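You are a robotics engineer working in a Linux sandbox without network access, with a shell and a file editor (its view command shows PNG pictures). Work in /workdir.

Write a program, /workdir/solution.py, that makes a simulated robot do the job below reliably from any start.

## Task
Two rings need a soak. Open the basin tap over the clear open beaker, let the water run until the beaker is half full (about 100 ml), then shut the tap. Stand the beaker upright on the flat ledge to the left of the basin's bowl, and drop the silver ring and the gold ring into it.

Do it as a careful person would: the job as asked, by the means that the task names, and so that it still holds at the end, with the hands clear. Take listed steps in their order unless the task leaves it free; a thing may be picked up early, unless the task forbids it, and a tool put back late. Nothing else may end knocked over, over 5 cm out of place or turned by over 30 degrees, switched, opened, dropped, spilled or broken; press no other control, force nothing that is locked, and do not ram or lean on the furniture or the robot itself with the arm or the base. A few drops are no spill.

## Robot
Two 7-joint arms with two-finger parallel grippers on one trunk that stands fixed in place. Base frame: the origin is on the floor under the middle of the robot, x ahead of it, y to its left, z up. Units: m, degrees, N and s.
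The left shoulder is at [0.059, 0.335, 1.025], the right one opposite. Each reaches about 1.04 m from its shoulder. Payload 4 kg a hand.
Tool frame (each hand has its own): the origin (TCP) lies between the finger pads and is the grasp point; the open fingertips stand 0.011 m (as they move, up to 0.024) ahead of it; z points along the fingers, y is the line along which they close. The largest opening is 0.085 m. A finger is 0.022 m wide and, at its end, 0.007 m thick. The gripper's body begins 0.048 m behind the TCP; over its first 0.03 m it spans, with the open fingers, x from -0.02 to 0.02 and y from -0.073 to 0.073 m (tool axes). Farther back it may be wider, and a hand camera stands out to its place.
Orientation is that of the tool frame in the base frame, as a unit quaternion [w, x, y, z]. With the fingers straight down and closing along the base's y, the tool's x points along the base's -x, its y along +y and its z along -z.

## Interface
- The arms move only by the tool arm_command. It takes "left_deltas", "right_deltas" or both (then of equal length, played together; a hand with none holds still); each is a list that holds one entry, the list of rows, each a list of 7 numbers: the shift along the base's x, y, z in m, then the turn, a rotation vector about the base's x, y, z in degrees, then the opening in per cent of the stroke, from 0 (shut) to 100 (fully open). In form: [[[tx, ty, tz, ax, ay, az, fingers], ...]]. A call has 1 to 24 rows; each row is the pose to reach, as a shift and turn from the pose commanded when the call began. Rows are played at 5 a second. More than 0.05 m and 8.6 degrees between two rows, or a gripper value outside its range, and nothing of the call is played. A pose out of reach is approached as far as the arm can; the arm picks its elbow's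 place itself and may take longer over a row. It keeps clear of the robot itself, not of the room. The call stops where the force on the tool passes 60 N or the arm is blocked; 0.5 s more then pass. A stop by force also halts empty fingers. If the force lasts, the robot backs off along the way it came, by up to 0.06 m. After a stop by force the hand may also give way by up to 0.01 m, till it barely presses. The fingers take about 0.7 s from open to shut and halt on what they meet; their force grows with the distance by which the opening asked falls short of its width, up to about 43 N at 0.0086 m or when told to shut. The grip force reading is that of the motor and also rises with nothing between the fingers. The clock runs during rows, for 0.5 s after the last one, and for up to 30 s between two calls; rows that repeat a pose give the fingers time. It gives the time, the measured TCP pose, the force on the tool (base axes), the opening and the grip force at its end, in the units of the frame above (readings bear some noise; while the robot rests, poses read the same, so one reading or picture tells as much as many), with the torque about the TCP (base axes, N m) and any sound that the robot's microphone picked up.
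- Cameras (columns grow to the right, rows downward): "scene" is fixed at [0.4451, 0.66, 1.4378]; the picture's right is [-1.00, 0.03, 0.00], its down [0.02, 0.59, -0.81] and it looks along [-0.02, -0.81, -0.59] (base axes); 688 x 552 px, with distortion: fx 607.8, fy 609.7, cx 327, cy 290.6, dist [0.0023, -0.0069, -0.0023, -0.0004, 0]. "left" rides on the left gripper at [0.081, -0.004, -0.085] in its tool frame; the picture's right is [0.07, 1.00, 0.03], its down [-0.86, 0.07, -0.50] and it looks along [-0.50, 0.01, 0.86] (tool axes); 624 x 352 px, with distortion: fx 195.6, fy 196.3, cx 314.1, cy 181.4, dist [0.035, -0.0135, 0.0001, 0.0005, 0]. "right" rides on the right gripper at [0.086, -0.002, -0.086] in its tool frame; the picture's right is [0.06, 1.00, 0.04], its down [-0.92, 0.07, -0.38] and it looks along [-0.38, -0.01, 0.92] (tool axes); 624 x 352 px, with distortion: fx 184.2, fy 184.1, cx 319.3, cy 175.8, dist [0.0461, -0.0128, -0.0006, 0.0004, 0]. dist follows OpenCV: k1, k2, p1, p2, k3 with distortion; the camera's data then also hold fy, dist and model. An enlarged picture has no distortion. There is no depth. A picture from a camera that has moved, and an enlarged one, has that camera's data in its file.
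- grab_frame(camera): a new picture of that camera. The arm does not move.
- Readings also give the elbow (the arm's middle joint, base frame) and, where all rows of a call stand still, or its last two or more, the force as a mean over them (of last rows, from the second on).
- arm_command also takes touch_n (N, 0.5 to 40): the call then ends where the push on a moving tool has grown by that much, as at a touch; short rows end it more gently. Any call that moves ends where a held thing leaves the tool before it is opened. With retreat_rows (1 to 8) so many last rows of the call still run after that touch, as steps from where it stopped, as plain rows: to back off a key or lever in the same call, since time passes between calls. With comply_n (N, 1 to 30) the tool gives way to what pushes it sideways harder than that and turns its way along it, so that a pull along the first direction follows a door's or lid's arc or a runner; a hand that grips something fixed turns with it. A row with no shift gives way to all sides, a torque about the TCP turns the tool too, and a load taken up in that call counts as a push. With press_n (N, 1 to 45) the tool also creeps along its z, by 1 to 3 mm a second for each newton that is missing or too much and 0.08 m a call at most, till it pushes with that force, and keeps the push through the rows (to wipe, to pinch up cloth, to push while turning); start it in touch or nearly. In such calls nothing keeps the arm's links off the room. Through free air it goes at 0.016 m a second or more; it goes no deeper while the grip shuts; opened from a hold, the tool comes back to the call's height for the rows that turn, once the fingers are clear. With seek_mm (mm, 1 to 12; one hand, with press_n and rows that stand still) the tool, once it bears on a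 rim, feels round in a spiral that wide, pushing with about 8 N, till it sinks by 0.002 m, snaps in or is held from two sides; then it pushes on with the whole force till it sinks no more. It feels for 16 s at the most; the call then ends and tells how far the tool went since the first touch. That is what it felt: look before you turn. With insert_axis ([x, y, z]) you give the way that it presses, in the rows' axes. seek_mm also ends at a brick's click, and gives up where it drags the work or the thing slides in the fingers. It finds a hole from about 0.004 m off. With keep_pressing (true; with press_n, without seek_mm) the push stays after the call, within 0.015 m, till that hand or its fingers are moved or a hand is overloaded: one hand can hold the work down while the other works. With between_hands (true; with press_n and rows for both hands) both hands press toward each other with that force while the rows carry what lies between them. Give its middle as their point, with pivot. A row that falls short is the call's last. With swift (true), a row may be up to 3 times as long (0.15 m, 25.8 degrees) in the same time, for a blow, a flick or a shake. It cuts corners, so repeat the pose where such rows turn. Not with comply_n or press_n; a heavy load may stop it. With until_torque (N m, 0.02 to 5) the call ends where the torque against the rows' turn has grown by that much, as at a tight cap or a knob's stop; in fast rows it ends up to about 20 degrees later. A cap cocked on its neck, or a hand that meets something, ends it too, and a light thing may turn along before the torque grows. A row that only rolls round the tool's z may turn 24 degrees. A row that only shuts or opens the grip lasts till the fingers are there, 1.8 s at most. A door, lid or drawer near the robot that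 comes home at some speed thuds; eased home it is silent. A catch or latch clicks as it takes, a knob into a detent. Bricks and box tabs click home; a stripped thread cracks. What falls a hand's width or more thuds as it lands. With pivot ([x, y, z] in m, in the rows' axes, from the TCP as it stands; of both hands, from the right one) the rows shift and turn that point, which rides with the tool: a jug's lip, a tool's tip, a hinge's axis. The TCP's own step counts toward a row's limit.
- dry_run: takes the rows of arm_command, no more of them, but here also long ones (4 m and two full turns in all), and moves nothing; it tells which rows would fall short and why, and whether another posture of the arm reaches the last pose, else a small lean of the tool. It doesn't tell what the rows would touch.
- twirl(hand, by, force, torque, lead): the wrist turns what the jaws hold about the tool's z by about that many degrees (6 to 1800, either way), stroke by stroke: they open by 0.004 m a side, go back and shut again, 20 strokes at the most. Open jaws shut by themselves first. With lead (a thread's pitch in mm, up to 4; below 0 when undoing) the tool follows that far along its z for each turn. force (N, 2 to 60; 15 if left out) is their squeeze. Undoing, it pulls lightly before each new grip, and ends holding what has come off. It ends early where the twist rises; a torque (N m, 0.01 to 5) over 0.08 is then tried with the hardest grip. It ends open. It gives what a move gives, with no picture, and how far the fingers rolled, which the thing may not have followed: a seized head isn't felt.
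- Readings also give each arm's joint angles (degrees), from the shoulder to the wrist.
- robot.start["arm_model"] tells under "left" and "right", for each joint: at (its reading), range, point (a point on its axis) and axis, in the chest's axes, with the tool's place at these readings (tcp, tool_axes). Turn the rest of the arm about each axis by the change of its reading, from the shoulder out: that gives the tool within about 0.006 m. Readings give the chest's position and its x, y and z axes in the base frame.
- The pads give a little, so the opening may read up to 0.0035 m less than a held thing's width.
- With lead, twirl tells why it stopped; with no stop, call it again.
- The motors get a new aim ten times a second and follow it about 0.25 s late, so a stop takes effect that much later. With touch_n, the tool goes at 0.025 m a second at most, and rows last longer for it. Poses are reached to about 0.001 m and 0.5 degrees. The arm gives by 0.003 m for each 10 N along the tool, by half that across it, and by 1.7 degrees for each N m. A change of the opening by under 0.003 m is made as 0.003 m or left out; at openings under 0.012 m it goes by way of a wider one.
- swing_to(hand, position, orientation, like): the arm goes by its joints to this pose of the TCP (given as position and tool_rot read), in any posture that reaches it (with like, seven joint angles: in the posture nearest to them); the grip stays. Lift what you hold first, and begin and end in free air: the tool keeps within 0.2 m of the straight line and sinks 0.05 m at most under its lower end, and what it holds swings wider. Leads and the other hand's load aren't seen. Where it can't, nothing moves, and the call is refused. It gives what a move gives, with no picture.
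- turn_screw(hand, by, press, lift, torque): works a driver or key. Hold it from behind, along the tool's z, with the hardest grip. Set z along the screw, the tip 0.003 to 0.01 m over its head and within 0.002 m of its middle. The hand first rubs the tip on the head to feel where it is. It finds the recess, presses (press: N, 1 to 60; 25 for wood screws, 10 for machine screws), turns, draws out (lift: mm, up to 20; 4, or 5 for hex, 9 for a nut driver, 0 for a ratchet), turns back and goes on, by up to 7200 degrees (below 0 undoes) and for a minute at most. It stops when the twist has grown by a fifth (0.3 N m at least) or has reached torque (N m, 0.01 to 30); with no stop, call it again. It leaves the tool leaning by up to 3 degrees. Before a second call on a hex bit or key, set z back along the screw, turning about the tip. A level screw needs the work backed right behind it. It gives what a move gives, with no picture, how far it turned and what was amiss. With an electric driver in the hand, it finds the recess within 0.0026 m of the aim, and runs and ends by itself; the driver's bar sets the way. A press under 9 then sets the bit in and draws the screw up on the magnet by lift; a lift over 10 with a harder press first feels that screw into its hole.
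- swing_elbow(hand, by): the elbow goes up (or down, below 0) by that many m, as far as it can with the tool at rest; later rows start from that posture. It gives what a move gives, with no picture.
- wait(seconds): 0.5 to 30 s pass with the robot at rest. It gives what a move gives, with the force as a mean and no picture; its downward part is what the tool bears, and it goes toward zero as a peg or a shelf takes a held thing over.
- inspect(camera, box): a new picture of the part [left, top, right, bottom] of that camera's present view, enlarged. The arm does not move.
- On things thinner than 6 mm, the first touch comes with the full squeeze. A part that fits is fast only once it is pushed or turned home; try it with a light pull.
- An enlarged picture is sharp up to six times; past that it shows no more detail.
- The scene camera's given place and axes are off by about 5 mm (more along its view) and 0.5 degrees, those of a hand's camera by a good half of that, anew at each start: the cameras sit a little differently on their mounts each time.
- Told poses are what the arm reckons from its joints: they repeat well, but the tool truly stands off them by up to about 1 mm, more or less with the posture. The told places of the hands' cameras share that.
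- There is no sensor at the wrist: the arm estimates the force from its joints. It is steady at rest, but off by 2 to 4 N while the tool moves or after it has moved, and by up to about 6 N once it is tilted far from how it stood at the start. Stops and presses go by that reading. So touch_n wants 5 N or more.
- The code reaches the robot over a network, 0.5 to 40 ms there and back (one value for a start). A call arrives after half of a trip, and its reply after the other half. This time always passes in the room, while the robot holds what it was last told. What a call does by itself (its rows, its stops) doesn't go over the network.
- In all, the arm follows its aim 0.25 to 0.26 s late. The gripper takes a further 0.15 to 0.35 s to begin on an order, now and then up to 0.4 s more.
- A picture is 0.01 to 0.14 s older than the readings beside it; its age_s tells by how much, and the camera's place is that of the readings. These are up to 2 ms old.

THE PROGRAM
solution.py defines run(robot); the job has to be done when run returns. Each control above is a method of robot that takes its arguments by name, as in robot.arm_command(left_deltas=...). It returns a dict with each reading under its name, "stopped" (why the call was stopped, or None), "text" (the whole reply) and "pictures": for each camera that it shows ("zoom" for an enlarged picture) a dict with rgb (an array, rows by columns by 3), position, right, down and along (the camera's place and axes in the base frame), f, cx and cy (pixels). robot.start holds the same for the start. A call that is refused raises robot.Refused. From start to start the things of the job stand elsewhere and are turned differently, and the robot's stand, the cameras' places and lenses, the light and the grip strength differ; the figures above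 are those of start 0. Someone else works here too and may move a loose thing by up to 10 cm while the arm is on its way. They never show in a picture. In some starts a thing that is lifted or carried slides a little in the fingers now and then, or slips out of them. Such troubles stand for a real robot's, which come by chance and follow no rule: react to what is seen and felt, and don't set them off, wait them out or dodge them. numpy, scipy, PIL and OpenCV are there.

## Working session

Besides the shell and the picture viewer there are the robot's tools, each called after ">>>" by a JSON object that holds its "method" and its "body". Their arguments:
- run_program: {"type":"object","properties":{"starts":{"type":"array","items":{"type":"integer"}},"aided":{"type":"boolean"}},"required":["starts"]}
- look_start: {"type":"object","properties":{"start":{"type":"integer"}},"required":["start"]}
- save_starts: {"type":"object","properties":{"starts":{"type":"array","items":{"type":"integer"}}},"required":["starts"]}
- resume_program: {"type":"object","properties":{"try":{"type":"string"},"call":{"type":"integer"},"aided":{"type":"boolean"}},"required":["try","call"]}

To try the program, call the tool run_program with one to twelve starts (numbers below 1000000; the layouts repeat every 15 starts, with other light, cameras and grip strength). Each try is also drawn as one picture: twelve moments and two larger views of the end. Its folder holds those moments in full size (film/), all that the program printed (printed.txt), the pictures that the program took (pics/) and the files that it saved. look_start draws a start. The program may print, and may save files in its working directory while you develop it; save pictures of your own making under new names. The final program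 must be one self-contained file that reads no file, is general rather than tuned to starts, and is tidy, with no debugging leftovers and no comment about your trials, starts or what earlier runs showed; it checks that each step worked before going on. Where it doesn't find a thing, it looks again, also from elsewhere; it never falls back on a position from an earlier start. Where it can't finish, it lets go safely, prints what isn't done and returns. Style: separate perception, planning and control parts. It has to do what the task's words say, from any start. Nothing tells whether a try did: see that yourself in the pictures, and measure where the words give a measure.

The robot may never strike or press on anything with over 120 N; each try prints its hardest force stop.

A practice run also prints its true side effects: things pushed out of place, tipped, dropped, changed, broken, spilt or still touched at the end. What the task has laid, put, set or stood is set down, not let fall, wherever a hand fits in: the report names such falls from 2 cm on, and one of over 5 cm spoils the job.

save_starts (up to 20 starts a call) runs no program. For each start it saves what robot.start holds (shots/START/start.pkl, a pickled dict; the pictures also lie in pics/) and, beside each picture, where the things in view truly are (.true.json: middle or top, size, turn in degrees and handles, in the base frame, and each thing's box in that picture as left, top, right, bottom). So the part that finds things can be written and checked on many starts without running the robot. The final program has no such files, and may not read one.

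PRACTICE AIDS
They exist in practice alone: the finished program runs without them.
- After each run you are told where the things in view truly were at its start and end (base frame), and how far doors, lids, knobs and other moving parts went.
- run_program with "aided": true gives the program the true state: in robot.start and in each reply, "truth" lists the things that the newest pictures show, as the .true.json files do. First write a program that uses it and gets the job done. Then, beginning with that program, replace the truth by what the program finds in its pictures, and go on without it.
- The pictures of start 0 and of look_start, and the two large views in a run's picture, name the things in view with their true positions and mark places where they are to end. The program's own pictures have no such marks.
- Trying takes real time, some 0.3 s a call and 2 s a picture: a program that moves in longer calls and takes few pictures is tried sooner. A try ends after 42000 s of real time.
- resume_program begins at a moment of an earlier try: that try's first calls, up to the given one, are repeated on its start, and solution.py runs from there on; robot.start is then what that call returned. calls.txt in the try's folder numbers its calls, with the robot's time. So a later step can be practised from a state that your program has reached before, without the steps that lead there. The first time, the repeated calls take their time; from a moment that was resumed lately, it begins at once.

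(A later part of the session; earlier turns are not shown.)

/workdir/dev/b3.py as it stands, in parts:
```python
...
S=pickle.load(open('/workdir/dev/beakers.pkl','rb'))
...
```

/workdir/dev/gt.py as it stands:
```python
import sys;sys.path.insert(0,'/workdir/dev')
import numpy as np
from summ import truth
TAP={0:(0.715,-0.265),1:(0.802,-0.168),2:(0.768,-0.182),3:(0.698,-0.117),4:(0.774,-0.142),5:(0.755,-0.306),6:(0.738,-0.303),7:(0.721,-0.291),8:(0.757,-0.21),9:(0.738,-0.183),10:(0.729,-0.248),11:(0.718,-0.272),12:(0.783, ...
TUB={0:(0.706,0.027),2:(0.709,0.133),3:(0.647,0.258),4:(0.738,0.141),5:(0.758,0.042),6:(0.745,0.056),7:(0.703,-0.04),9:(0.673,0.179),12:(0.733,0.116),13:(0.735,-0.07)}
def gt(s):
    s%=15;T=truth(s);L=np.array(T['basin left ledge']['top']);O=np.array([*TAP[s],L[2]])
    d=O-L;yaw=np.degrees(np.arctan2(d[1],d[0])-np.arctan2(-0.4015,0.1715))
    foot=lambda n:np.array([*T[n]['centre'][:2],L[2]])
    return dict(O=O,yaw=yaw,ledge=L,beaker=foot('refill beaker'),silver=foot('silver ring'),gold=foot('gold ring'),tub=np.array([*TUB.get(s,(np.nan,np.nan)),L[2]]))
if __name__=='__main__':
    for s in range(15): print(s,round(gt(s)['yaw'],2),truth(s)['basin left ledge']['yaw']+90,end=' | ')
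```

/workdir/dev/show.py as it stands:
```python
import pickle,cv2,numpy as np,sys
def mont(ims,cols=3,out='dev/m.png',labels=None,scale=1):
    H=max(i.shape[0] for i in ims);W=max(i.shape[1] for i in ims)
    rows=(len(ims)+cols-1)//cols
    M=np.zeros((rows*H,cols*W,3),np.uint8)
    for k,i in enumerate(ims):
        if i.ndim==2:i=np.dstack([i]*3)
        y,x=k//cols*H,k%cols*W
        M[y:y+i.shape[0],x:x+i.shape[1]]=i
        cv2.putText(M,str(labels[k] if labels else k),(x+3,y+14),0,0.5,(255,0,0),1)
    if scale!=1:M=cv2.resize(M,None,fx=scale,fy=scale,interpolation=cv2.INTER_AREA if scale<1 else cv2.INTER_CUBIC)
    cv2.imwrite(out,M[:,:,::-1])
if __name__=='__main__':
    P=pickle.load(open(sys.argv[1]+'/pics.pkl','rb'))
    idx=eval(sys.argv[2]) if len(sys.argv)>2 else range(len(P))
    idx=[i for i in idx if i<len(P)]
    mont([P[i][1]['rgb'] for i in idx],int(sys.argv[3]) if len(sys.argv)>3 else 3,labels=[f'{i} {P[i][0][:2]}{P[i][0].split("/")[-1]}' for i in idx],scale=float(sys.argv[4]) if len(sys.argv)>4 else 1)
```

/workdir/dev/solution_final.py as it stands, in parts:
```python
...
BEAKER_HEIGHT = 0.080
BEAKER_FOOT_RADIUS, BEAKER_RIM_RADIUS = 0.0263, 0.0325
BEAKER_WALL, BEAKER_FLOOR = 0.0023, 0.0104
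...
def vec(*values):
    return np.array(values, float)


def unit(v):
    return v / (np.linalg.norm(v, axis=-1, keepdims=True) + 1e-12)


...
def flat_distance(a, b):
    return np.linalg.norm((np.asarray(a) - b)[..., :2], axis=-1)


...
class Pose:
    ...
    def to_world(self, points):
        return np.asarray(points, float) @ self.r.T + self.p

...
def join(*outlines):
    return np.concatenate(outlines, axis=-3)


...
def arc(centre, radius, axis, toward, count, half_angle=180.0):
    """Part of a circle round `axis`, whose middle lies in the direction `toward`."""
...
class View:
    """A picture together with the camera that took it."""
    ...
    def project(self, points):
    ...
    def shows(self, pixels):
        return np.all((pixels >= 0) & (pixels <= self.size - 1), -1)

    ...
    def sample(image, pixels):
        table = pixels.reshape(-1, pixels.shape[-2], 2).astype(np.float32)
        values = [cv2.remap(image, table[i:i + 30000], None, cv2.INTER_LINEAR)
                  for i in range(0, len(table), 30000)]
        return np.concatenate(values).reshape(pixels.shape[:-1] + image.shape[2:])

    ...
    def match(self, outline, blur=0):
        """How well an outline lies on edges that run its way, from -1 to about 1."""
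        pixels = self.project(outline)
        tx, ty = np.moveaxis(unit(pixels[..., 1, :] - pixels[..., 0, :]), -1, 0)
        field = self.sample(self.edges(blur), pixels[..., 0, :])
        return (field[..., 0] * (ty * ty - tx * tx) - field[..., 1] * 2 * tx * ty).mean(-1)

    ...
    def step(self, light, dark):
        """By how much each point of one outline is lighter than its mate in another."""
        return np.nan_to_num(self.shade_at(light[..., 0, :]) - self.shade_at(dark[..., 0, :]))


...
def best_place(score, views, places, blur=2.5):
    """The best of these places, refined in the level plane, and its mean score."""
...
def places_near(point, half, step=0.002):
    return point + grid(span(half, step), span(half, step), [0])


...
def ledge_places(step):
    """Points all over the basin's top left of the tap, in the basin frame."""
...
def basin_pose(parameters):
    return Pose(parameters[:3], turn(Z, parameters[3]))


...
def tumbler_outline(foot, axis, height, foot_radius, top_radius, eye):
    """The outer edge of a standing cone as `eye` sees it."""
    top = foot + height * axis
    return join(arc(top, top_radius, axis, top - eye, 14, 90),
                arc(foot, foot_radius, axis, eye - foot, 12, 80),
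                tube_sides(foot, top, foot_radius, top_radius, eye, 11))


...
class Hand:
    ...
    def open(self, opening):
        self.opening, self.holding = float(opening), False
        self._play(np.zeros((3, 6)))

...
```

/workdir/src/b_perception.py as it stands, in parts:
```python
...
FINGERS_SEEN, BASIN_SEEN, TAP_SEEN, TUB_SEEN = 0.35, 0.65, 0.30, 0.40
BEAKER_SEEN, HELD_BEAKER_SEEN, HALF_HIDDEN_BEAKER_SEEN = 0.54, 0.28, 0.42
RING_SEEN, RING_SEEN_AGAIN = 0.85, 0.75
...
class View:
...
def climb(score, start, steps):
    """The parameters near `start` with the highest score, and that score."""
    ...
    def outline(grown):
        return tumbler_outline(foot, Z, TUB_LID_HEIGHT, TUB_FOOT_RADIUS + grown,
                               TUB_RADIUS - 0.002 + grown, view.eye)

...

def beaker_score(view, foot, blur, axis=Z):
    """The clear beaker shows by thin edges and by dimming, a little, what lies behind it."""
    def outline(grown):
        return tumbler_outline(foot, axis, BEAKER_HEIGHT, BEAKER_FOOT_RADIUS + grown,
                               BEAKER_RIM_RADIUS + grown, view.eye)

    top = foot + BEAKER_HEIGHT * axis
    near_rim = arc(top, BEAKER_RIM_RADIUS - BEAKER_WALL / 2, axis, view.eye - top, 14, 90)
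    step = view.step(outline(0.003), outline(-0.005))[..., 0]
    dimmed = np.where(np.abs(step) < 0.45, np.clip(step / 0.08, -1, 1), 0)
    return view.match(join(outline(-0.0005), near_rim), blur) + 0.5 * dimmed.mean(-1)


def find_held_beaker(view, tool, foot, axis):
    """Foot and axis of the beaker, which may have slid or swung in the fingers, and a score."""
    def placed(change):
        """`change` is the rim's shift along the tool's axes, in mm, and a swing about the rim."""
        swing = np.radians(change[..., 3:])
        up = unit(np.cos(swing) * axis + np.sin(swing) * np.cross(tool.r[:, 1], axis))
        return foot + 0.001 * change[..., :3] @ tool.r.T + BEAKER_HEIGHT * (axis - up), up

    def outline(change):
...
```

```bash
cd /workdir && cat dev/b1.py dev/b2.py dev/b3.py dev/build.sh dev/verify.py dev/seq.py
```

```text
# collects views of the standing beaker with its true foot -> dev/beakers.pkl
exec(open('/workdir/dev/load.py').read())
import json
S=[]
for d in sorted(glob.glob('/workdir/runs/01[1289]_start*')+glob.glob('/workdir/runs/02[1-9]_start*')):
    try: P=pickle.load(open(d+'/pics.pkl','rb'))
    except Exception: continue
    k=0
    for i,(n,p) in enumerate(P):
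        if n[0]!='r' or not n.endswith(('locate_beaker','still_there')) or not p['truth']: continue
        T=p['truth'];T=T if isinstance(T,list) else sum(T.values(),[]);t=[t for t in T if 'beaker' in t['name']]
        k+='take_beaker' not in n
        if t and k<2: S.append((d[14:]+':%d'%i,'still' in n,vec(*t[0]['centre'][:2],p['basin'][2]),p['basin'],{a:p[a] for a in p if a!='truth'}))
        if d.endswith('start29'): B=p['basin']
for n in '024 025 031 034 037 038 041 044 045 048 051 052 055'.split():
    q='/workdir/runs/020_start164/pics/%s_zoom'%n;p=json.load(open(q+'.json'));p['rgb']=cv2.imread(q+'.png')[...,::-1].copy();p['corr']=0
    S.append(('164:'+n,n in('034','041','048','055'),vec(.559,.196,.821) if n<'028' else vec(.508,.159,.821),B,p))
pickle.dump(S,open('/workdir/dev/beakers.pkl','wb'));print(len(S))
exec(open('/workdir/dev/load.py').read())
from multiprocessing import Pool
S=pickle.load(open('/workdir/dev/beakers.pkl','rb'))
def parts(view,foot):
    o=lambda g:tumbler_outline(foot,Z,BEAKER_HEIGHT,BEAKER_FOOT_RADIUS+g,BEAKER_RIM_RADIUS+g,view.eye)
    st=view.step(o(.003),o(-.005))[...,0];dm=.5*np.where(np.abs(st)<.45,np.clip(st/.08,-1,1),0).mean()
    return dm,np.median(st)
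def job(k):
    n,close,f,B,p=S[k];v=View(p,p['corr'])
    g,s=best_place(beaker_score,[v],places_near(f,.015,.001))
    pl=basin_pose(B).to_world(ledge_places(.003))
    h,w=best_place(beaker_score,[v],pl[flat_distance(pl,f)>.02])
    a,_=best_place(beaker_score,[v],pl)
    return s,flat_distance(g,f)*1000,w if flat_distance(h,f)>.012 else 0,flat_distance(a,f)*1000,*parts(v,g),v.shows(v.project(f+vec([0,0,0],[0,0,.08]))).all()
if __name__=='__main__':
    with Pool(8) as p: A=np.array(p.map(job,range(len(S))))
    np.set_printoptions(precision=2,suppress=True)
    K=[k for k in np.argsort(A[:,0]) if A[k,-1]]
    print('score err false globalerr dim step')
    for k in K[:int(sys.argv[1])]: print(S[k][0],'close' if S[k][1] else 'far',A[k,:-1])
    print('score pct',np.percentile(A[K,0],[25,50,75]),'false top',np.sort(A[:,2])[-8:],'step pct',np.percentile(A[K,5],[25,50,75]),'err pct',np.percentile(A[K,1],[50,90,100]))
exec(open('/workdir/dev/load.py').read())
from multiprocessing import Pool
import os
S=pickle.load(open('/workdir/dev/beakers.pkl','rb'))
def cands(k):
    n,close,f,B,p=S[k];v=View(p,p['corr']);rng=np.random.default_rng(k)
    out=[]
    if v.shows(v.project(f+vec([0,0,0],[0,0,.08]))).all(): out.append((True,*best_place(beaker_score,[v],places_near(f,.015,.001))))
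    pl=basin_pose(B).to_world(ledge_places(.003));pl=pl[flat_distance(pl,f)>.02]
    for _ in range(4):
        h,w=best_place(beaker_score,[v],pl);pl=pl[flat_distance(pl,h)>.02]
        if flat_distance(h,f)>.015: out.append((False,h,w))
    return out
def coh(view,foot,w,cl,lim):
    top=foot+BEAKER_HEIGHT*Z
    def o(g):
        r0,r1=BEAKER_FOOT_RADIUS+g,BEAKER_RIM_RADIUS+g
        return join(arc(top,r1,Z,view.eye-top,120),arc(foot,r0,Z,view.eye-foot,40,70),tube_sides(foot,top,r0,r1,view.eye,40))
    O=np.array([o(g) for g in np.arange(-.003,.0021,.0005)])
    st=np.clip(view.step(O[w:],O[:-w]).mean(-1),-cl,cl).reshape(len(O)-w,-1,20).mean(-1)
    return np.minimum(np.ptp(st,axis=0)/lim,1).mean()
PAR=[(2,.03,.03),(2,.02,.02),(2,.05,.04),(1,.02,.02),(1,.01,.012),(3,.04,.04)]
def job(k):
    v=View(S[k][4],S[k][4]['corr'])
    return [(k,t,S[k][1],flat_distance(f,S[k][2]),s,*[coh(v,f,*p) for p in PAR]) for t,f,s in C[k]]
if not os.path.exists('/workdir/dev/bc.pkl'):
    with Pool(8) as p: pickle.dump(p.map(cands,range(len(S))),open('/workdir/dev/bc.pkl','wb'))
C=pickle.load(open('/workdir/dev/bc.pkl','rb'))
with Pool(8) as p: A=np.array(sum(p.map(job,range(len(S))),[]),float)
np.set_printoptions(precision=2,suppress=True)
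T=A[:,1]>0
for close in (0,1):
    m=A[:,2]==close;print('close' if close else 'far',(m&T).sum(),(m&~T).sum())
    for c in range(4,A.shape[1]):
        F=A[m&~T];F=F[np.argsort(-F[:,c])[:5]]
        print(' ',(['old']+PAR)[c-4],'true low',np.sort(A[m&T,c])[:5],'false top',F[:,c],'at cm',np.round(F[:,3]*100))
cd /workdir; cat src/*.py > solution.py; [ "$1" = final ] || cat dev/harness.py >> solution.py; python -m py_compile solution.py && wc -l solution.py
# side view of the beaker after the last ring: picture and an independent level measurement
exec(open('/workdir/dev/load.py').read())
import json,os
ims=[];lab=[]
for d in [d for pre in sys.argv[1:] for d in sorted(glob.glob(f'/workdir/runs/{pre}_start*'),key=lambda d:int(d.split('start')[1]))]:
    Zs=sorted(glob.glob(d+'/pics/*_zoom.json'));V=[]
    for j in Zs[-4:]:
        p=json.load(open(j));p['rgb']=cv2.imread(j[:-4]+'png')[...,::-1].copy();V.append(View(p))
    # the beaker's middle: where the centre rays of the right and left zoom meet
    A=np.zeros((3,3));b=np.zeros(3)
    for v in V[1:3]:
        r=unit(vec(*((v.size/2-v.centre)/v.focal),1)@v.axes);M=np.eye(3)-np.outer(r,r);A+=M;b+=M@v.eye
    v=V[2];r=unit(vec(*((v.size/2-v.centre)/v.focal),1)@v.axes)
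    c=v.eye+r*np.arange(.2,.5,.002)[:,None]-.04*Z;f=c[beaker_score(v,c,2.5).argmax()]
    f,s=climb(lambda f:beaker_score(v,f,.8),f,[.002]*3)
    H=np.arange(.02,.075,.00025);R=np.interp(H,[0,.08],[.0263,.0325])-.0023
    a=[arc(f+(H[:,None]+e)*Z,R[:,None,None,None],Z,f-v.eye,30,60) for e in (-.001,.001)]
    st=v.step(*a);h=H[(st[...,1:].mean(-1)-st[...,0]).mean(-1).argmax()]
    vol=lambda h:np.pi*np.mean((np.interp(np.linspace(.0104,h,50),[0,.08],[.0263,.0325])-.0023)**2)*(h-.0104)
    n=d.split('_')[-1];print(n,'score %.2f level %.1f mm = %.0f%% of capacity'%(s,h*1000,100*vol(h)/vol(.08)),len(Zs),'zooms',open(d+'/printed.txt').read().strip()[-60:] if os.path.exists(d+'/printed.txt') else '')
    ims.append(v.rgb[30:320,192:432]);lab.append(n)
mont(ims,6,labels=lab,scale=.85)
import sys,glob
for d in sorted(glob.glob(f'/workdir/runs/{sys.argv[1]}_start*')):
    L=[l.split() for l in open(d+'/calls.txt')]
    s=''.join(l[3][0] for l in L)
    import re
    s=re.sub(r'(wi){3,}',lambda m:'[%dw]'%(len(m.group())//2),s)
    print(d.split("start")[1],s[17:])
```

```bash
cd /workdir && cat src/c_planning.py src/d_control.py; cat dev/load.py; ls runs/020_start164/pics | grep png | tr '\n' ' '; cat runs/020_start164/printed.txt
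```

```text
# ---------------------------------------------------------------- planning

METALS = ("silver", "gold")
BODIES = {"tub": (TUB_RADIUS, TUB_HEIGHT), "beaker": (BEAKER_RIM_RADIUS, BEAKER_HEIGHT),
          "silver": (RING_RADIUS, RING_HEIGHT), "gold": (RING_RADIUS, RING_HEIGHT)}

# Stations of the hands in the basin frame: position, heading and tilt.
LEFT_ENTRY = ((-0.22, 0.38, 0.24), 0, 25)
LEFT_REST = ((-0.26, 0.42, 0.32), 0, 25)
LEFT_LEDGE_LOOKOUTS = [((-0.23, 0.38, 0.19), 0, 20), ((-0.20, 0.46, 0.19), -50, 10),
                       ((-0.24, 0.26, 0.19), 40, 10)]
RIGHT_ENTRY = ((-0.24, 0.02, 0.26), 50, 60)
RIGHT_TAP_LOOKOUTS = [((-0.15, -0.11, 0.09), 50, 70), ((-0.16, 0.0, 0.14), 25, 62),
                      ((-0.18, -0.05, 0.10), 35, 70), ((-0.18, 0.06, 0.15), 15, 60)]
RIGHT_LEDGE_LOOKOUTS = [((-0.24, 0.12, 0.12), 60, 65), ((-0.28, 0.22, 0.14), 50, 60),
                        ((-0.22, 0.14, 0.16), 80, 60)]
WATCHING_HAND_BOX = ((-0.45, -0.20, 0.09), (-0.19, 0.16, 0.28))
KEEP_OUT = {"left": (BACK_SHELF_BOX, CADDY_BOX, WATCHING_HAND_BOX),
            "right": (BACK_SHELF_BOX, CADDY_BOX)}
LEFT_POSTURE = (10, 20, 0, 80, 0, 55, -10)
RIGHT_POSTURE = (-10, 20, -8, 125, 55, -45, -20)

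# The beaker's way from the ledge to the spout: its foot and the hand's heading.
CARRY_HEIGHT = 0.018
CARRY_LANE_X = -0.20
WAY_TO_SPOUT = [((CARRY_LANE_X, 0.10, CARRY_HEIGHT), 60), ((-0.19, 0.0, -0.05), 58),
                ((-0.112, 0.0, -0.05), 48)]

BEAKER_GRIP_HEIGHT, BEAKER_GRIP_TILT = 0.052, 70.0
LEVER_GRIP = (-0.070, 0.0, 0.109)
RING_OPENING, RING_RELEASE_OPENING, LEVER_OPENING = 0.042, 0.029, 0.048
ROOMY = 0.02


def hand_rotation(heading, tilt):
    """Fingers that lean from straight down toward `heading`, with the camera on that side."""
    return turn(Z, heading) @ turn(Y, -tilt) @ np.diag([1.0, -1.0, -1.0])


def fingertips_ahead(opening):
    return np.interp(opening, [0.023, 0.040, 0.060, STROKE], [0.0243, 0.0227, 0.019, 0.011])


def hand_spheres(opening):
    """Spheres (x, y, z, radius in the tool frame) that cover fingers, camera and wrist."""
    half, tip = opening / 2, fingertips_ahead(opening)
    spheres = [(0, 0, -0.090, 0.040), (-0.010, 0, -0.135, 0.056), (0.020, 0, -0.185, 0.070),
               (0, 0, -0.250, 0.050), (0, 0, -WRIST_BEHIND, 0.060), (0.088, 0, -0.100, 0.036)]
    for side in (1, -1):
        spheres += [(0.006, side * (half + 0.004), tip - 0.005, 0.006),
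                    (-0.006, side * (half + 0.004), tip - 0.005, 0.006),
                    (0, side * (half + 0.005), tip - 0.022, 0.012),
                    (0, side * (half + 0.011), tip - 0.050, 0.018),
                    (0, side * (half / 4 + 0.041), -0.064, 0.022)]
    return np.array(spheres)


class Scene:
    """What is known of the room: the basin, and the feet of the things on it."""

    def __init__(self, basin, chest):
        self.things = {}
        self.shoulders = {side: vec(*chest) + way for side, way in SHOULDER_FROM_CHEST.items()}
        self.set_basin(vec(*basin, 0))

    def set_basin(self, parameters):
        self.parameters = parameters
        self.basin, self.yaw, self.swivel = basin_pose(parameters), parameters[3], parameters[4]

    def with_beaker_on(self, foot):
        other = copy.copy(self)
        other.things = {**self.things, "beaker": foot}
        return other

    def ledge(self, step):
        return self.basin.to_world(ledge_places(step))

    def on_ledge(self, foot):
        offset = np.abs(self.basin.to_local(foot) - LEDGE_MIDDLE)[:2]
        return bool(np.all(offset < vec(*LEDGE_HALF_SIZE) - 0.01))

    def overreach(self, side, pose):
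        """By how much the wrist would be too near to the shoulder or too far from it."""
        distance = np.linalg.norm(pose.backed(WRIST_BEHIND).p - self.shoulders[side])
        return max(WRIST_REACH[0] - distance, distance - WRIST_REACH[1], 0.0)

    def station(self, side, position, heading, tilt):
        """A pose given in the basin frame, turned a little if the arm needs that."""
        position = self.basin.to_world(position)
        poses = [Pose(position, hand_rotation(self.yaw + heading + extra, tilt))
                 for extra in range(0, 30, 5)]
        return min(poses, key=lambda pose: self.overreach(side, pose))

    def clearance(self, side, poses, opening, ignore):
        """The least distance between a hand at these poses and what stands on the basin."""
        spheres = hand_spheres(opening)
        centres = np.array([pose.to_world(spheres[:, :3]) for pose in poses])
        local = self.basin.to_local(centres)
        gaps = [WALL_X - local[..., 0]]
        gaps += [np.linalg.norm(local - np.clip(local, *box), axis=-1) for box in KEEP_OUT[side]]
        for name, foot in self.things.items():
            if name != ignore:
                radius, height = BODIES[name]
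                gaps.append(np.hypot(np.maximum(flat_distance(centres, foot) - radius, 0),
                                     np.maximum(local[..., 2] - height, 0)))
        return (np.array(gaps) - spheres[:, 3]).min()

    def merit(self, side, poses, opening, ignore):
        return (min(self.clearance(side, poses, opening, ignore), ROOMY)
                - max(self.overreach(side, pose) for pose in poses))


class BeakerGrip:
    """How the beaker sits in the hand: its foot and its axis in the tool frame."""

    def __init__(self, tool, foot, axis=Z):
        self.foot, self.axis = tool.to_local(foot), axis @ tool.r

    @classmethod
    def planned(cls):
        tool = Pose((-0.002, 0, BEAKER_GRIP_HEIGHT), hand_rotation(0, BEAKER_GRIP_TILT))
        return cls(tool, np.zeros(3))

    def beaker_at(self, tool):
        return tool.to_world(self.foot), tool.r @ self.axis

    def tool_for(self, foot, heading):
        """The pose in which the hand has the beaker upright on `foot`."""
        tilt = np.degrees(np.arctan2(self.axis[0], -self.axis[2]))
        rotation = hand_rotation(heading, np.clip(tilt, 45, 78))
        return Pose(foot - rotation @ self.foot, rotation)


def way_to_spout(scene, grip, foot, heading):
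    """Poses that lift the beaker off `foot` and take it, low over the top, under the spout."""
    ahead = turn(Z, heading) @ X
    past_lane = scene.basin.to_local(foot)[0] - CARRY_LANE_X
    back = np.clip(past_lane / max(ahead @ scene.basin.r[:, 0], 0.7), 0.03, 0.18)
    lifted = grip.tool_for(foot + CARRY_HEIGHT * Z, heading)
    way = [lifted, lifted.shifted(-back * ahead)]
    for place, wanted in WAY_TO_SPOUT:
        poses = [grip.tool_for(scene.basin.to_world(place), scene.yaw + wanted + extra)
                 for extra in (0, 5, 10, 15)]
        way.append(min(poses, key=lambda pose: scene.overreach("right", pose)))
    return way


def way_to_beaker(grasp):
    """Poses that bring the open hand from above the rim to either side of the beaker."""
    return [grasp.backed(0.075).shifted(0.045 * Z), grasp.backed(0.045), grasp]


def plan_beaker_heading(scene, foot):
    """The best heading for the right hand at a beaker standing on `foot`, and its merit."""
    grip = BeakerGrip.planned()

    def merit(heading):
        high, near, grasp = way_to_beaker(grip.tool_for(foot, heading))
        lifted, lane, over_bowl = way_to_spout(scene, grip, foot, heading)[:3]
        coming = scene.merit("right", [high] + near.poses_to(grasp, 3), STROKE, "beaker")
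        going = scene.merit("right", lifted.poses_to(lane, 4) + lane.poses_to(over_bowl, 5),
                            2 * BEAKER_RIM_RADIUS, "beaker")
        return min(coming, going) - 5e-5 * abs(heading - scene.yaw - 55)

    options = [(heading, merit(heading)) for heading in scene.yaw + np.arange(-5, 100, 10)]
    return max(options, key=lambda option: option[1])


def plan_ring_grasp(scene, metal):
    """The pose with the open fingertips on the top at either side of the ring, and its merit."""
    def option(heading, lean):
        # A leaning finger reaches the top with one corner only, so it takes the ring near that.
        aside = np.interp(abs(lean), [0, 15, 30, 45], [0, 0.004, 0.0085, 0.011])
        rise = (FINGER_WIDTH / 2 - aside) * abs(np.sin(np.radians(lean)))
        rotation = hand_rotation(scene.yaw + heading, lean)
        pinch = vec(-np.sign(lean) * aside, 0, fingertips_ahead(RING_OPENING))
        grasp = Pose(scene.things[metal] + rise * Z - rotation @ pinch, rotation)
        column = [grasp.shifted(height * Z) for height in (0, 0.04, 0.09, 0.14)]
        cost = 4e-5 * abs(heading) + 3e-4 * abs(lean)
        return grasp, scene.merit("left", column, RING_OPENING, metal) - cost

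    options = [option(heading, lean) for heading in span(135, 15) for lean in range(-30, 60, 15)]
    return max(options, key=lambda best: best[1])


def beaker_in_the_way(scene, metal):
    """Whether the ring can be got at only once the beaker stands elsewhere."""
    merit = plan_ring_grasp(scene, metal)[1]
    if merit > 0:
        return False
    elsewhere = scene.with_beaker_on(plan_beaker_place(scene)[0])
    return plan_ring_grasp(elsewhere, metal)[1] > merit + 0.005


def plan_beaker_place(scene):
    """A foot well within the ledge that leaves both hands room, and the heading for it."""
    def option(offset):
        foot = scene.basin.to_world(offset + LEDGE_MIDDLE)
        gaps = [flat_distance(foot, other) - BODIES[name][0] - BEAKER_RIM_RADIUS
                for name, other in scene.things.items() if name != "beaker"]
        overhang = max(0, *(np.abs(offset[:2]) + BEAKER_RIM_RADIUS - LEDGE_HALF_SIZE))
        heading, merit = plan_beaker_heading(scene, foot)
        later = scene.with_beaker_on(foot)
        merit += sum(plan_ring_grasp(later, metal)[1] for metal in METALS if metal in scene.things)
        merit += 2 * min(gaps + [ROOMY]) - overhang - 0.04 * np.linalg.norm(offset)
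        return merit, foot, heading

    offsets = grid(span(0.045, 0.015), span(0.08, 0.02), [0])
    return max(map(option, offsets), key=lambda best: best[0])[1:]


def plan_lever_grasp(scene):
    """The pose for pinching the lever by its sides, its hinge, and the axis that lifts it."""
    lever = Pose(scene.basin.p, turn(Z, scene.yaw + scene.swivel))
    poses = [Pose(lever.to_world(LEVER_GRIP), hand_rotation(scene.yaw + scene.swivel, tilt))
             for tilt in (40, 45, 50)]
    grasp = min(poses, key=lambda pose: scene.overreach("left", pose)).backed(0.008)
    return grasp, lever.to_world(LEVER_HINGE), lever.r[:, 1]


def plan_ring_release(scene, hand, ring_in_hand):
    """Fingers straight down with the ring over the beaker's mouth, and level with its rim.

    The opened fingers are too wide to go any deeper.
    """
    rim = scene.things["beaker"] + BEAKER_HEIGHT * Z
    pinch = vec(ring_in_hand[0] / 2, 0, fingertips_ahead(2 * RING_RADIUS))
    present = np.degrees(np.arctan2(hand.r[1, 0], hand.r[0, 0]))

    def option(heading):
        rotation = hand_rotation(heading, 0)
        poses = [Pose(rim + height * Z - rotation @ pinch, rotation) for height in (0.018, -0.002)]
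        merit = scene.merit("left", poses, RING_RELEASE_OPENING, "beaker")
        return poses, merit - 1e-4 * abs(heading - present)

    return max(map(option, [present, *span(90, 30)]), key=lambda best: best[1])[0]


# ----------------------------------------------------------------- control

BRISK, STEADY, SLOW, CREEPING = 0.20, 0.08, 0.025, 0.006
ROW_SECONDS, MOST_ROWS = 0.2, 24


class Hand:
    """One arm with its gripper and its camera."""

    def __init__(self, robot, side):
        self.robot, self.side = robot, side
        self.opening, self.holding = STROKE, False
        self._read(robot.start)
        self._first_pose, self._first_view = self.pose, View(robot.start["pictures"][side])
        self._finger_sights, self.camera_correction = [], np.zeros(3)

    def _read(self, reply):
        w, x, y, z = reply[f"{self.side}_tool_rot"]
        rotation = Rotation.from_quat([x, y, z, w]).as_matrix()
        self.pose = Pose(reply[f"{self.side}_position"], rotation)
        self.width, self.time = reply[f"{self.side}_gripper_width"], reply["time_s"]
        if self.holding and not self._fingers_held_apart():
            self.holding = False
            raise Slipped(f"the {self.side} hand lost its hold")
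        return reply

    def _fingers_held_apart(self):
        return self.width > self.opening + 0.0018

    def _play(self, rows, **options):
        """Play rows of shift and twist; False if the robot stopped on the way."""
        played = np.zeros(6)
        for first in range(0, len(rows), MOST_ROWS):
            part = rows[first:first + MOST_ROWS]
            deltas = [(row - played).tolist() + [100 * self.opening / STROKE] for row in part]
            reply = self.robot.arm_command(**{f"{self.side}_deltas": [deltas]}, **options)
            if self._read(reply)["stopped"]:
                return False
            played = part[-1]
        return True

    def _rows_to(self, goal, speed, eased):
        shift, twist = self.pose.way_to(goal)
        turn_rate = min(40.0, 300 * speed)
        seconds = max(np.linalg.norm(shift) / speed, np.linalg.norm(twist) / turn_rate)
        count = 1 + int(seconds / ROW_SECONDS * (np.pi / 2 if eased else 1))
        shares = np.arange(1, count + 1) / count
        if eased:
            shares = (1 - np.cos(np.pi * shares)) / 2
        return shares[:, None] * np.concatenate([shift, twist])

    def _is_at(self, goal):
        shift, twist = self.pose.way_to(goal)
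        return np.linalg.norm(shift) < 0.005 and np.linalg.norm(twist) < 3

    def move(self, goal, speed=BRISK):
        """Go straight to a pose through free air."""
        if not self._play(self._rows_to(goal, speed, eased=True)):
            self.wait(0.5)
            raise Unfinished(f"the {self.side} hand was stopped on its way")
        if not self._is_at(goal):
            self._play(self._rows_to(goal, SLOW, eased=False), touch_n=10)
        if not self._is_at(goal):
            raise Unfinished(f"the {self.side} hand cannot get to where it is needed")

    def feel(self, goal, speed=SLOW, force=7):
        """Go slowly toward a pose; True if the hand touched something on the way."""
        return not self._play(self._rows_to(goal, speed, eased=False), touch_n=force)

    def swing(self, goal, posture):
        """Go to a pose by the joints, so as to arrive in a known posture."""
        x, y, z, w = Rotation.from_matrix(goal.r).as_quat().tolist()
        for rise in (0.0, 0.05, 0.10):
            try:
                self._read(self.robot.swing_to(hand=self.side, orientation=[w, x, y, z],
                                               position=(goal.p + rise * Z).tolist(),
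                                               like=list(posture)))
                break
            except self.robot.Refused:
                self.move(self.pose.shifted(0.04 * Z))
        if not self._is_at(goal):
            self.move(goal)

    def turn_about(self, point, axis, degrees, speed=SLOW):
        """Turn about a hinge, on from the pose last commanded."""
        goal = self.pose.turned_about(point, axis, degrees)
        self._play(self._rows_to(goal, speed, eased=False))

    def open(self, opening):
        self.opening, self.holding = float(opening), False
        self._play(np.zeros((3, 6)))

    def grip(self, opening, widest):
        """Close to `opening`; True if something no wider than `widest` holds the fingers apart."""
        self.open(opening)
        self.holding = self._fingers_held_apart() and self.width < widest
        return self.holding

    def wait(self, seconds):
        """Rest; returns the mean force on the tool."""
        return vec(*self._read(self.robot.wait(seconds=seconds))[f"{self.side}_mean force"])

    def look(self):
        reply = self.robot.grab_frame(camera=self.side)
        return View(reply["pictures"][self.side], self.pose.r @ self.camera_correction)

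    def _enlarge(self, point, radius):
        camera = self._first_view
        point = self._first_pose.to_world(self.pose.to_local(point) - self.camera_correction)
        half = radius * camera.focal[0] / max((point - camera.eye) @ camera.axes[2], 0.03)
        centre = np.clip(camera.project(point), 0, camera.size)
        box = np.clip([centre - half, centre + half], 0, camera.size).astype(int)
        return self.robot.inspect(camera=self.side, box=box.ravel().tolist())["pictures"]["zoom"]

    def look_at(self, point, radius):
        """An enlarged view of what lies within `radius` of a point."""
        return View(self._enlarge(point, radius), self.pose.r @ self.camera_correction)

    def calibrate_camera(self):
        """Take one more view of the open fingers and correct the camera's place by all of them."""
        self._finger_sights.append((View(self._enlarge(self.pose.p, 0.038)), self.pose))
        correction, score = camera_correction(self._finger_sights, self.width)
        if score > FINGERS_SEEN:
            self.camera_correction = correction


import sys,glob,pickle,time
sys.path.insert(0,'/workdir/dev')
for f in sorted(glob.glob('/workdir/src/*.py')): exec(compile(open(f).read(),f,'exec'))
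from gt import gt
from show import mont
np.set_printoptions(precision=1,suppress=True,linewidth=200)
def draw(v,o,im=None,col=(255,0,0)):
    im=v.rgb.copy() if im is None else im
    for u in v.project(o[...,0,:]).reshape(-1,2): cv2.circle(im,(int(round(u[0])),int(round(u[1]))),1,col,-1)
    return im
000_left.png 000_right.png 000_scene.png 006_zoom.png 008_zoom.png 010_zoom.png 013_zoom.png 015_zoom.png 017_zoom.png 020_left.png 021_right.png 024_zoom.png 025_zoom.png 028_zoom.png 031_zoom.png 034_zoom.png 037_zoom.png 038_zoom.png 041_zoom.png 044_zoom.png 045_zoom.png 048_zoom.png 051_zoom.png 052_zoom.png 055_zoom.png Stopping, because the beaker could not be gripped.
Not done: half-filling the beaker.
Not done: standing the beaker on the ledge.
Not done: dropping in the silver ring.
Not done: dropping in the gold ring.
```

```bash
cd /workdir && cat > dev/b4.py <<'EOF'
exec(open('/workdir/dev/b3.py').read().split("np.set_printoptions")[0])
np.set_printoptions(precision=2,suppress=True)
T=A[:,1]>0
for close in (0,1):
    m=A[:,2]==close;print('close' if close else 'far',(m&T).sum(),(m&~T).sum())
    for w in (0,.3,.5,.7,1):
        s=(1-w)*A[:,4]+w*A[:,5]
        i=np.where(m&~T)[0];i=i[np.argsort(-s[i])[:6]]
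        print(' ',w,'true low',np.sort(s[m&T])[:8],'false top',s[i],'at cm',np.round(A[i,3]*100),[S[int(k)][0] for k in A[i[:2],0]])
V=[View(s[4]) for s in S if s[0].startswith('164:') and not s[1] and s[0]>='164:028']
print([np.round(v.eye,2).tolist() for v in V])
mont([s[4]['rgb'] for s in S if s[0].startswith('164:')][:6],3,scale=.7)
EOF
python dev/b4.py
```

```text
far 63 173
  0 true low [0.44 0.49 0.5  0.53 0.54 0.74 0.75 0.79] false top [0.58 0.57 0.56 0.56 0.54 0.51] at cm [25. 25. 23. 25. 23. 22.] ['164:045', '164:052']
  0.3 true low [0.48 0.51 0.54 0.55 0.56 0.7  0.71 0.71] false top [0.5  0.48 0.48 0.48 0.47 0.47] at cm [23. 25. 23. 25. 25.  2.] ['164:025', '164:045']
  0.5 true low [0.5  0.52 0.57 0.57 0.57 0.62 0.64 0.65] false top [0.49 0.47 0.47 0.46 0.46 0.45] at cm [ 2. 23. 15. 17. 21. 15.] ['019_start77:8', '164:025']
  0.7 true low [0.53 0.54 0.54 0.56 0.58 0.59 0.59 0.6 ] false top [0.52 0.5  0.49 0.49 0.47 0.46] at cm [ 2. 15. 15. 21. 17. 15.] ['019_start77:8', '012_start33:8']
  1 true low [0.42 0.45 0.47 0.5  0.51 0.52 0.54 0.55] false top [0.57 0.55 0.54 0.53 0.52 0.48] at cm [15.  2. 15. 21. 12. 17.] ['011_start26:39', '019_start77:8']
close 52 191
  0 true low [0.36 0.38 0.4  0.45 0.61 0.62 0.67 0.69] false top [0.58 0.57 0.45 0.45 0.44 0.43] at cm [ 2.  2.  2.  2. 14.  8.] ['019_start83:9', '019_start83:11']
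  0.3 true low [0.52 0.53 0.55 0.55 0.66 0.7  0.71 0.73] false top [0.52 0.5  0.44 0.42 0.42 0.42] at cm [2. 2. 2. 9. 8. 3.] ['019_start83:9', '019_start83:11']
  0.5 true low [0.57 0.64 0.65 0.66 0.69 0.71 0.73 0.77] false top [0.48 0.45 0.44 0.43 0.43 0.42] at cm [2. 2. 8. 2. 9. 8.] ['019_start83:9', '019_start83:11']
  0.7 true low [0.61 0.72 0.73 0.74 0.75 0.76 0.76 0.77] false top [0.47 0.45 0.45 0.44 0.44 0.43] at cm [8. 8. 8. 9. 2. 2.] ['011_start20:11', '019_start79:10']
  1 true low [0.68 0.69 0.74 0.75 0.75 0.76 0.77 0.79] false top [0.5  0.49 0.49 0.49 0.49 0.48] at cm [8. 8. 8. 8. 8. 9.] ['011_start20:11', '012_start32:12']
[[0.49, -0.11, 1.05], [0.49, -0.1, 1.05], [0.49, -0.1, 1.05], [0.49, -0.11, 1.05], [0.49, -0.11, 1.05], [0.49, -0.11, 1.05], [0.49, -0.11, 1.05]]
```

View /workdir/dev/m.png

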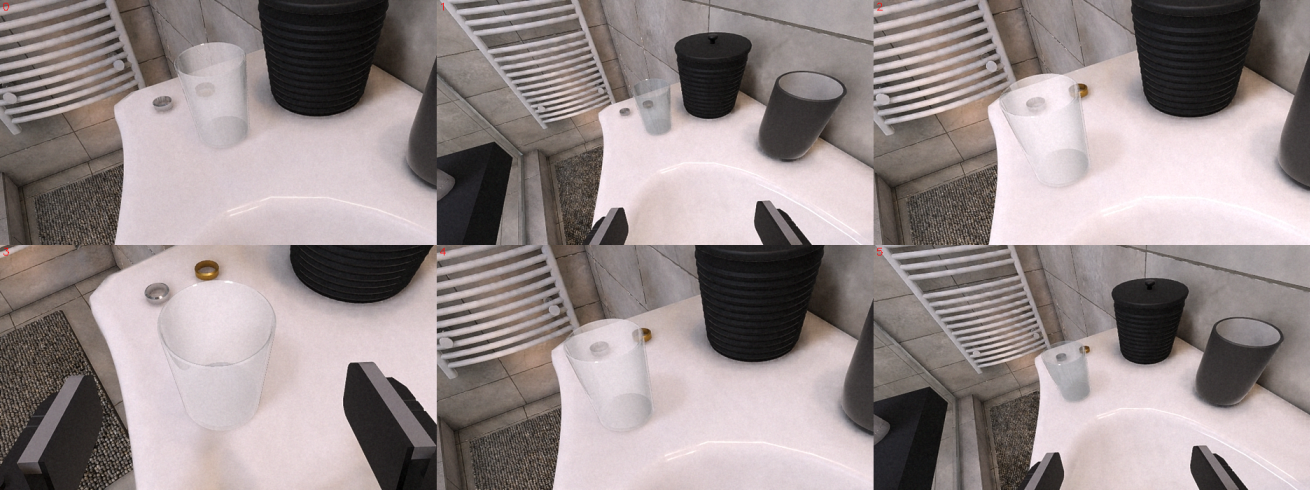

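```bash
cd /workdir && cat > dev/b5.py <<'EOF'
exec(open('/workdir/dev/load.py').read())
from multiprocessing import Pool
S=pickle.load(open('/workdir/dev/beakers.pkl','rb'));C=pickle.load(open('/workdir/dev/bc.pkl','rb'))
def job(k):
    v=View(S[k][4],S[k][4]['corr']);out=[]
    for t,f,s in C[k]:
        o=lambda g:tumbler_outline(f,Z,BEAKER_HEIGHT,BEAKER_FOOT_RADIUS+g,BEAKER_RIM_RADIUS+g,v.eye)
        st=v.step(o(.003),o(-.005))
        out.append((k,t,S[k][1],s,np.median(st[:,0]),np.median(st[:,0]-st[:,1]),np.median(st[:,0]-st[:,2]),np.std(np.clip(st[:,0]-st[:,1:].mean(1),-.1,.15))))
    return out
with Pool(8) as p: A=np.array(sum(p.map(job,range(len(S))),[]),float)
np.set_printoptions(precision=3,suppress=True)
T=A[:,1]>0
print('true',np.percentile(A[T,3:],[0,5,25,50,75,100],axis=0),sep='\n')
print('false',np.percentile(A[~T,3:],[0,5,25,50,75,95,100],axis=0),sep='\n')
for a in A[T][-13:]: print(S[int(a[0])][0],a[2:])
EOF
python dev/b5.py
```

```text
true
[[0.364 0.006 0.016 0.002 0.011]
 [0.495 0.051 0.017 0.016 0.013]
 [0.803 0.099 0.025 0.025 0.017]
 [0.873 0.16  0.03  0.036 0.022]
 [0.941 0.213 0.041 0.05  0.029]
 [1.127 0.329 0.065 0.101 0.043]]
false
[[ 0.176 -0.019 -0.016 -0.029  0.008]
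 [ 0.232  0.    -0.006 -0.013  0.013]
 [ 0.288  0.025  0.    -0.     0.02 ]
 [ 0.325  0.06   0.001  0.001  0.028]
 [ 0.367  0.087  0.006  0.009  0.038]
 [ 0.439  0.135  0.016  0.022  0.054]
 [ 0.579  0.277  0.039  0.041  0.067]]
164:024 [0.    0.443 0.039 0.022 0.023 0.025]
164:025 [0.    0.91  0.2   0.045 0.051 0.016]
164:031 [0.    0.542 0.052 0.018 0.015 0.037]
164:034 [1.    0.397 0.011 0.025 0.039 0.025]
164:037 [0.    0.529 0.056 0.017 0.018 0.036]
164:038 [0.    0.798 0.211 0.044 0.049 0.031]
164:041 [1.    0.45  0.01  0.017 0.018 0.019]
164:044 [0.    0.485 0.049 0.017 0.014 0.033]
164:045 [0.    0.815 0.2   0.042 0.05  0.028]
164:048 [1.    0.364 0.01  0.026 0.035 0.021]
164:051 [0.    0.5   0.062 0.02  0.019 0.036]
164:052 [0.    0.827 0.209 0.042 0.047 0.029]
164:055 [1.    0.382 0.006 0.025 0.037 0.022]
```

```bash
cd /workdir && cat > dev/b6.py <<'EOF'
exec(open('/workdir/dev/load.py').read())
from multiprocessing import Pool
S=pickle.load(open('/workdir/dev/beakers.pkl','rb'))
def make(wd,wt,lim,bl):
    def sc(view,foot,blur,axis=Z):
        if getattr(view,'bl',None)!=bl:
            view.bl=bl;view.tint=cv2.GaussianBlur(view.shade[...,0]-view.shade[...,1],(0,0),bl)
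        o=lambda g:tumbler_outline(foot,axis,BEAKER_HEIGHT,BEAKER_FOOT_RADIUS+g,BEAKER_RIM_RADIUS+g,view.eye)
        top = foot + BEAKER_HEIGHT * axis
        near_rim = arc(top, BEAKER_RIM_RADIUS - BEAKER_WALL / 2, axis, view.eye - top, 14, 90)
        a,b=o(.003),o(-.005)
        step=view.step(a,b)[...,0];ok=(np.abs(step)<.45)&(step!=0)
        t=view.sample(view.tint,view.project(a[...,0,:]))-view.sample(view.tint,view.project(b[...,0,:]))
        return view.match(join(o(-.0005),near_rim),blur)+(ok*(wd*np.clip(step/.08,-1,1)+wt*np.clip(t/lim,-1,1))).mean(-1)
    return sc
PAR=eval(sys.argv[1])
def job(k):
    n,close,f,B,p=S[k];v=View(p,p['corr']);out=[]
    pl=basin_pose(B).to_world(ledge_places(.003))
    for par in PAR:
        sc=make(*par)
        g,s=best_place(sc,[v],places_near(f,.015,.001))
        h,w=best_place(sc,[v],pl[flat_distance(pl,f)>.02])
        h2,w2=best_place(sc,[v],pl[flat_distance(pl,f)>.06])
        out.append((s,flat_distance(g,f)*1000,w if flat_distance(h,f)>.012 else 0,flat_distance(h,f)*100,w2,v.shows(v.project(f+vec([0,0,0],[0,0,.08]))).all()))
    return out
with Pool(8) as p: R=np.array(p.map(job,range(len(S))))
np.set_printoptions(precision=2,suppress=True)
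for i,par in enumerate(PAR):
    A=R[:,i];K=A[:,-1]>0;j=np.argsort(-A[:,2])[:6]
    print(par,'true low',np.sort(A[K,0])[:10],'med %.2f'%np.median(A[K,0]),'\n   false',A[j,2],np.round(A[j,3]),'far false',np.sort(A[:,4])[-4:],'margin',np.sort((A[:,0]-A[:,2])[K])[:3],'err',np.percentile(A[K,1],[50,90,100]))
EOF
time python dev/b6.py "[(.5,0,.02,2),(0,.5,.02,2),(0,.5,.02,.3),(.15,.35,.02,2),(0,.5,.015,2),(0,.5,.02,3.5)]"
```

```text
(0.5, 0, 0.02, 2) true low [0.36 0.38 0.4  0.44 0.45 0.49 0.5  0.53 0.54 0.61] med 0.87 
   false [0.58 0.58 0.57 0.57 0.56 0.56] [ 2. 25. 25.  2. 23. 25.] far false [0.56 0.56 0.57 0.58] margin [0.06 0.06 0.07] err [2.2  3.69 6.73]
(0, 0.5, 0.02, 2) true low [0.67 0.75 0.75 0.77 0.77 0.78 0.78 0.79 0.79 0.79] med 0.95 
   false [0.54 0.53 0.52 0.47 0.46 0.46] [3. 2. 2. 2. 6. 7.] far false [0.43 0.43 0.46 0.46] margin [0.29 0.37 0.38] err [2.12 3.67 6.48]
(0, 0.5, 0.02, 0.3) true low [0.68 0.72 0.76 0.76 0.77 0.78 0.78 0.79 0.79 0.79] med 0.96 
   false [0.56 0.52 0.48 0.48 0.47 0.47] [3. 2. 6. 1. 2. 7.] far false [0.43 0.44 0.47 0.48] margin [0.32 0.32 0.34] err [2.15 3.68 6.49]
(0.15, 0.35, 0.02, 2) true low [0.65 0.65 0.66 0.66 0.66 0.67 0.67 0.67 0.68 0.69] med 0.93 
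   false [0.54 0.48 0.45 0.44 0.44 0.42] [ 2.  2.  6.  2. 25.  2.] far false [0.4  0.42 0.44 0.45] margin [0.31 0.33 0.34] err [2.1  3.6  6.52]
(0, 0.5, 0.015, 2) true low [0.68 0.77 0.79 0.8  0.8  0.81 0.81 0.82 0.82 0.82] med 0.96 
   false [0.56 0.55 0.55 0.49 0.48 0.48] [3. 2. 2. 6. 2. 7.] far false [0.45 0.45 0.48 0.49] margin [0.3  0.36 0.37] err [2.1  3.75 6.43]
(0, 0.5, 0.02, 3.5) true low [0.66 0.74 0.75 0.75 0.75 0.76 0.78 0.78 0.78 0.78] med 0.95 
   false [0.54 0.54 0.53 0.48 0.46 0.46] [2. 3. 2. 2. 2. 2.] far false [0.42 0.43 0.44 0.45] margin [0.3  0.37 0.38] err [2.15 3.63 6.48]
real	6m4.355s
user	11m2.613s
sys	0m48.345s
```

```bash
cd /workdir && python - <<'EOF'
import re
s=open('src/b_perception.py').read()
old=s[s.index('def beaker_score'):s.index('def find_held_beaker')]
open('dev/old_beaker.py','w').write(old.replace('def beaker_score','def old_score'))
s=s.replace('"""The clear beaker shows by thin edges and by dimming, a little, what lies behind it."""','"""The clear beaker shows by thin edges and by making what lies behind it less red."""')
s=s.replace('''    step = view.step(outline(0.003), outline(-0.005))[..., 0]
    dimmed = np.where(np.abs(step) < 0.45, np.clip(step / 0.08, -1, 1), 0)
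    return view.match(join(outline(-0.0005), near_rim), blur) + 0.5 * dimmed.mean(-1)
''','''    red, green, _ = np.moveaxis(view.step(outline(0.003), outline(-0.005)), -1, 0)
    tinted = np.where(np.abs(red) < 0.45, np.clip((red - green) / 0.02, -1, 1), 0)
    return view.match(join(outline(-0.0005), near_rim), blur) + 0.5 * tinted.mean(-1)
''')
s=s.replace('= 0.54, 0.28, 0.42','= 0.57, 0.28, 0.42')
open('src/b_perception.py','w').write(s)
EOF
grep -n "axis=Z" src/*.py; grep -n "beaker_score" src/*.py
cat > dev/b7.py <<'EOF'
exec(open('/workdir/dev/load.py').read());exec(open('/workdir/dev/old_beaker.py').read())
import json
for d in sorted(glob.glob('/workdir/runs/01[67]_start*')+glob.glob('/workdir/runs/020_start*')):
    if d.endswith('164'): continue
    V=[]
    for j in sorted(glob.glob(d+'/pics/*_zoom.json'))[-4:]:
        p=json.load(open(j));p['rgb']=cv2.imread(j[:-4]+'png')[...,::-1].copy();V.append(View(p))
    v=V[2];r=unit(vec(*((v.size/2-v.centre)/v.focal),1)@v.axes)
    c=v.eye+r*np.arange(.2,.5,.002)[:,None]-.04*Z;f=c[old_score(v,c,2.5).argmax()]
    f,s=climb(lambda f:old_score(v,f,.8),f,[.002]*3)
    out=[]
    for sc in (old_score,beaker_score):
        g,s=best_place(sc,V[:2],places_near(f,.012,.001));out.append((g,s,sc(V[0],g,.8),sc(V[1],g,.8),best_place(sc,V[3:],places_near(f,.012,.001))[1]))
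    print(d[18:].ljust(12),' | '.join('%.2f (%.2f %.2f) final %.2f'%o[1:] for o in out),'diff %.1f mm'%(1000*flat_distance(out[0][0],out[1][0])))
EOF
python dev/b7.py
```

```text
src/b_perception.py:239:def beaker_score(view, foot, blur, axis=Z):
src/c_planning.py:116:    def __init__(self, tool, foot, axis=Z):
src/b_perception.py:239:def beaker_score(view, foot, blur, axis=Z):
src/e_job.py:105:                foot, score = best_place(beaker_score, [view], self.scene.ledge(0.003))
src/e_job.py:183:            grasp = self.close_in(self.right, "beaker", way, beaker_score, BEAKER_SEEN)
src/e_job.py:374:            seen, score = best_place(beaker_score, views, places_near(foot, 0.012, 0.001))
start46      0.64 (0.82 0.46) final 0.89 | 0.78 (0.90 0.65) final 0.99 diff 0.2 mm
start47      0.70 (0.92 0.48) final 0.96 | 0.68 (0.81 0.56) final 1.04 diff 2.5 mm
start48      0.72 (0.90 0.55) final 0.97 | 0.69 (0.92 0.47) final 0.97 diff 0.5 mm
start49      0.74 (0.82 0.66) final 0.80 | 0.76 (0.97 0.55) final 0.97 diff 0.1 mm
start50      0.63 (0.80 0.47) final 0.89 | 0.67 (0.90 0.45) final 0.97 diff 0.4 mm
start51      0.67 (0.82 0.51) final 0.89 | 0.74 (1.02 0.46) final 1.01 diff 1.2 mm
start52      0.80 (0.94 0.66) final 0.95 | 0.65 (0.99 0.31) final 0.99 diff 0.4 mm
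start53      0.67 (0.79 0.55) final 0.82 | 0.70 (0.97 0.42) final 0.90 diff 0.4 mm
start54      0.72 (0.93 0.51) final 0.93 | 0.70 (1.03 0.36) final 1.01 diff 0.1 mm
start55      0.65 (0.75 0.55) final 0.77 | 0.73 (0.69 0.77) final 1.02 diff 4.5 mm
start56      0.82 (0.86 0.78) final 0.88 | 0.74 (0.97 0.50) final 0.98 diff 0.2 mm
start57      0.68 (0.85 0.51) final 0.86 | 0.71 (0.98 0.45) final 1.00 diff 0.2 mm
start1003    0.62 (0.88 0.36) final 0.90 | 0.63 (0.95 0.30) final 1.00 diff 0.3 mm
start123456  0.63 (0.70 0.56) final 0.76 | 0.69 (0.98 0.40) final 1.03 diff 1.0 mm
start2018    0.62 (0.75 0.49) final 0.80 | 0.74 (0.97 0.52) final 1.02 diff 0.1 mm
start3029    0.55 (0.72 0.39) final 0.80 | 0.56 (0.85 0.28) final 0.92 diff 0.4 mm
start314159  0.58 (0.71 0.45) final 0.92 | 0.66 (0.92 0.41) final 1.01 diff 1.8 mm
start40000   0.83 (0.75 0.91) final 0.91 | 0.74 (0.85 0.63) final 1.01 diff 0.4 mm
start51234   0.70 (0.96 0.43) final 0.94 | 0.75 (1.09 0.41) final 1.07 diff 0.4 mm
start60007   0.54 (0.92 0.15) final 0.92 | 0.55 (0.96 0.15) final 1.03 diff 1.8 mm
start71113   0.72 (0.73 0.70) final 0.86 | 0.68 (0.75 0.62) final 0.85 diff 4.1 mm
start777770  0.76 (0.91 0.61) final 0.95 | 0.77 (1.00 0.54) final 0.96 diff 0.5 mm
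start88888   0.67 (0.70 0.65) final 0.88 | 0.67 (0.68 0.65) final 0.98 diff 2.5 mm
start900001  0.63 (0.85 0.41) final 0.88 | 0.68 (0.84 0.53) final 0.86 diff 0.2 mm
start150     0.70 (0.85 0.55) final 0.87 | 0.67 (0.99 0.35) final 0.93 diff 0.9 mm
start151     0.79 (0.94 0.65) final 0.93 | 0.81 (0.98 0.64) final 0.96 diff 0.1 mm
start152     0.57 (0.66 0.47) final 0.93 | 0.62 (0.64 0.60) final 0.98 diff 0.9 mm
start153     0.72 (0.96 0.48) final 0.93 | 0.75 (1.00 0.49) final 1.05 diff 0.1 mm
start154     0.65 (0.88 0.42) final 0.84 | 0.76 (0.96 0.57) final 1.02 diff 0.4 mm
start155     0.76 (0.80 0.73) final 0.87 | 0.75 (0.93 0.56) final 0.98 diff 0.3 mm
start156     0.59 (0.89 0.29) final 0.90 | 0.66 (1.01 0.31) final 0.99 diff 0.9 mm
start158     0.52 (0.31 0.74) final 0.81 | 0.62 (0.92 0.32) final 0.99 diff 12.3 mm
start159     0.62 (0.91 0.34) final 0.90 | 0.62 (1.05 0.20) final 1.03 diff 1.1 mm
start161     0.52 (0.85 0.19) final 0.85 | 0.61 (0.97 0.25) final 0.99 diff 2.3 mm
start162     0.51 (0.82 0.19) final 0.82 | 0.59 (0.90 0.27) final 0.97 diff 0.6 mm
```

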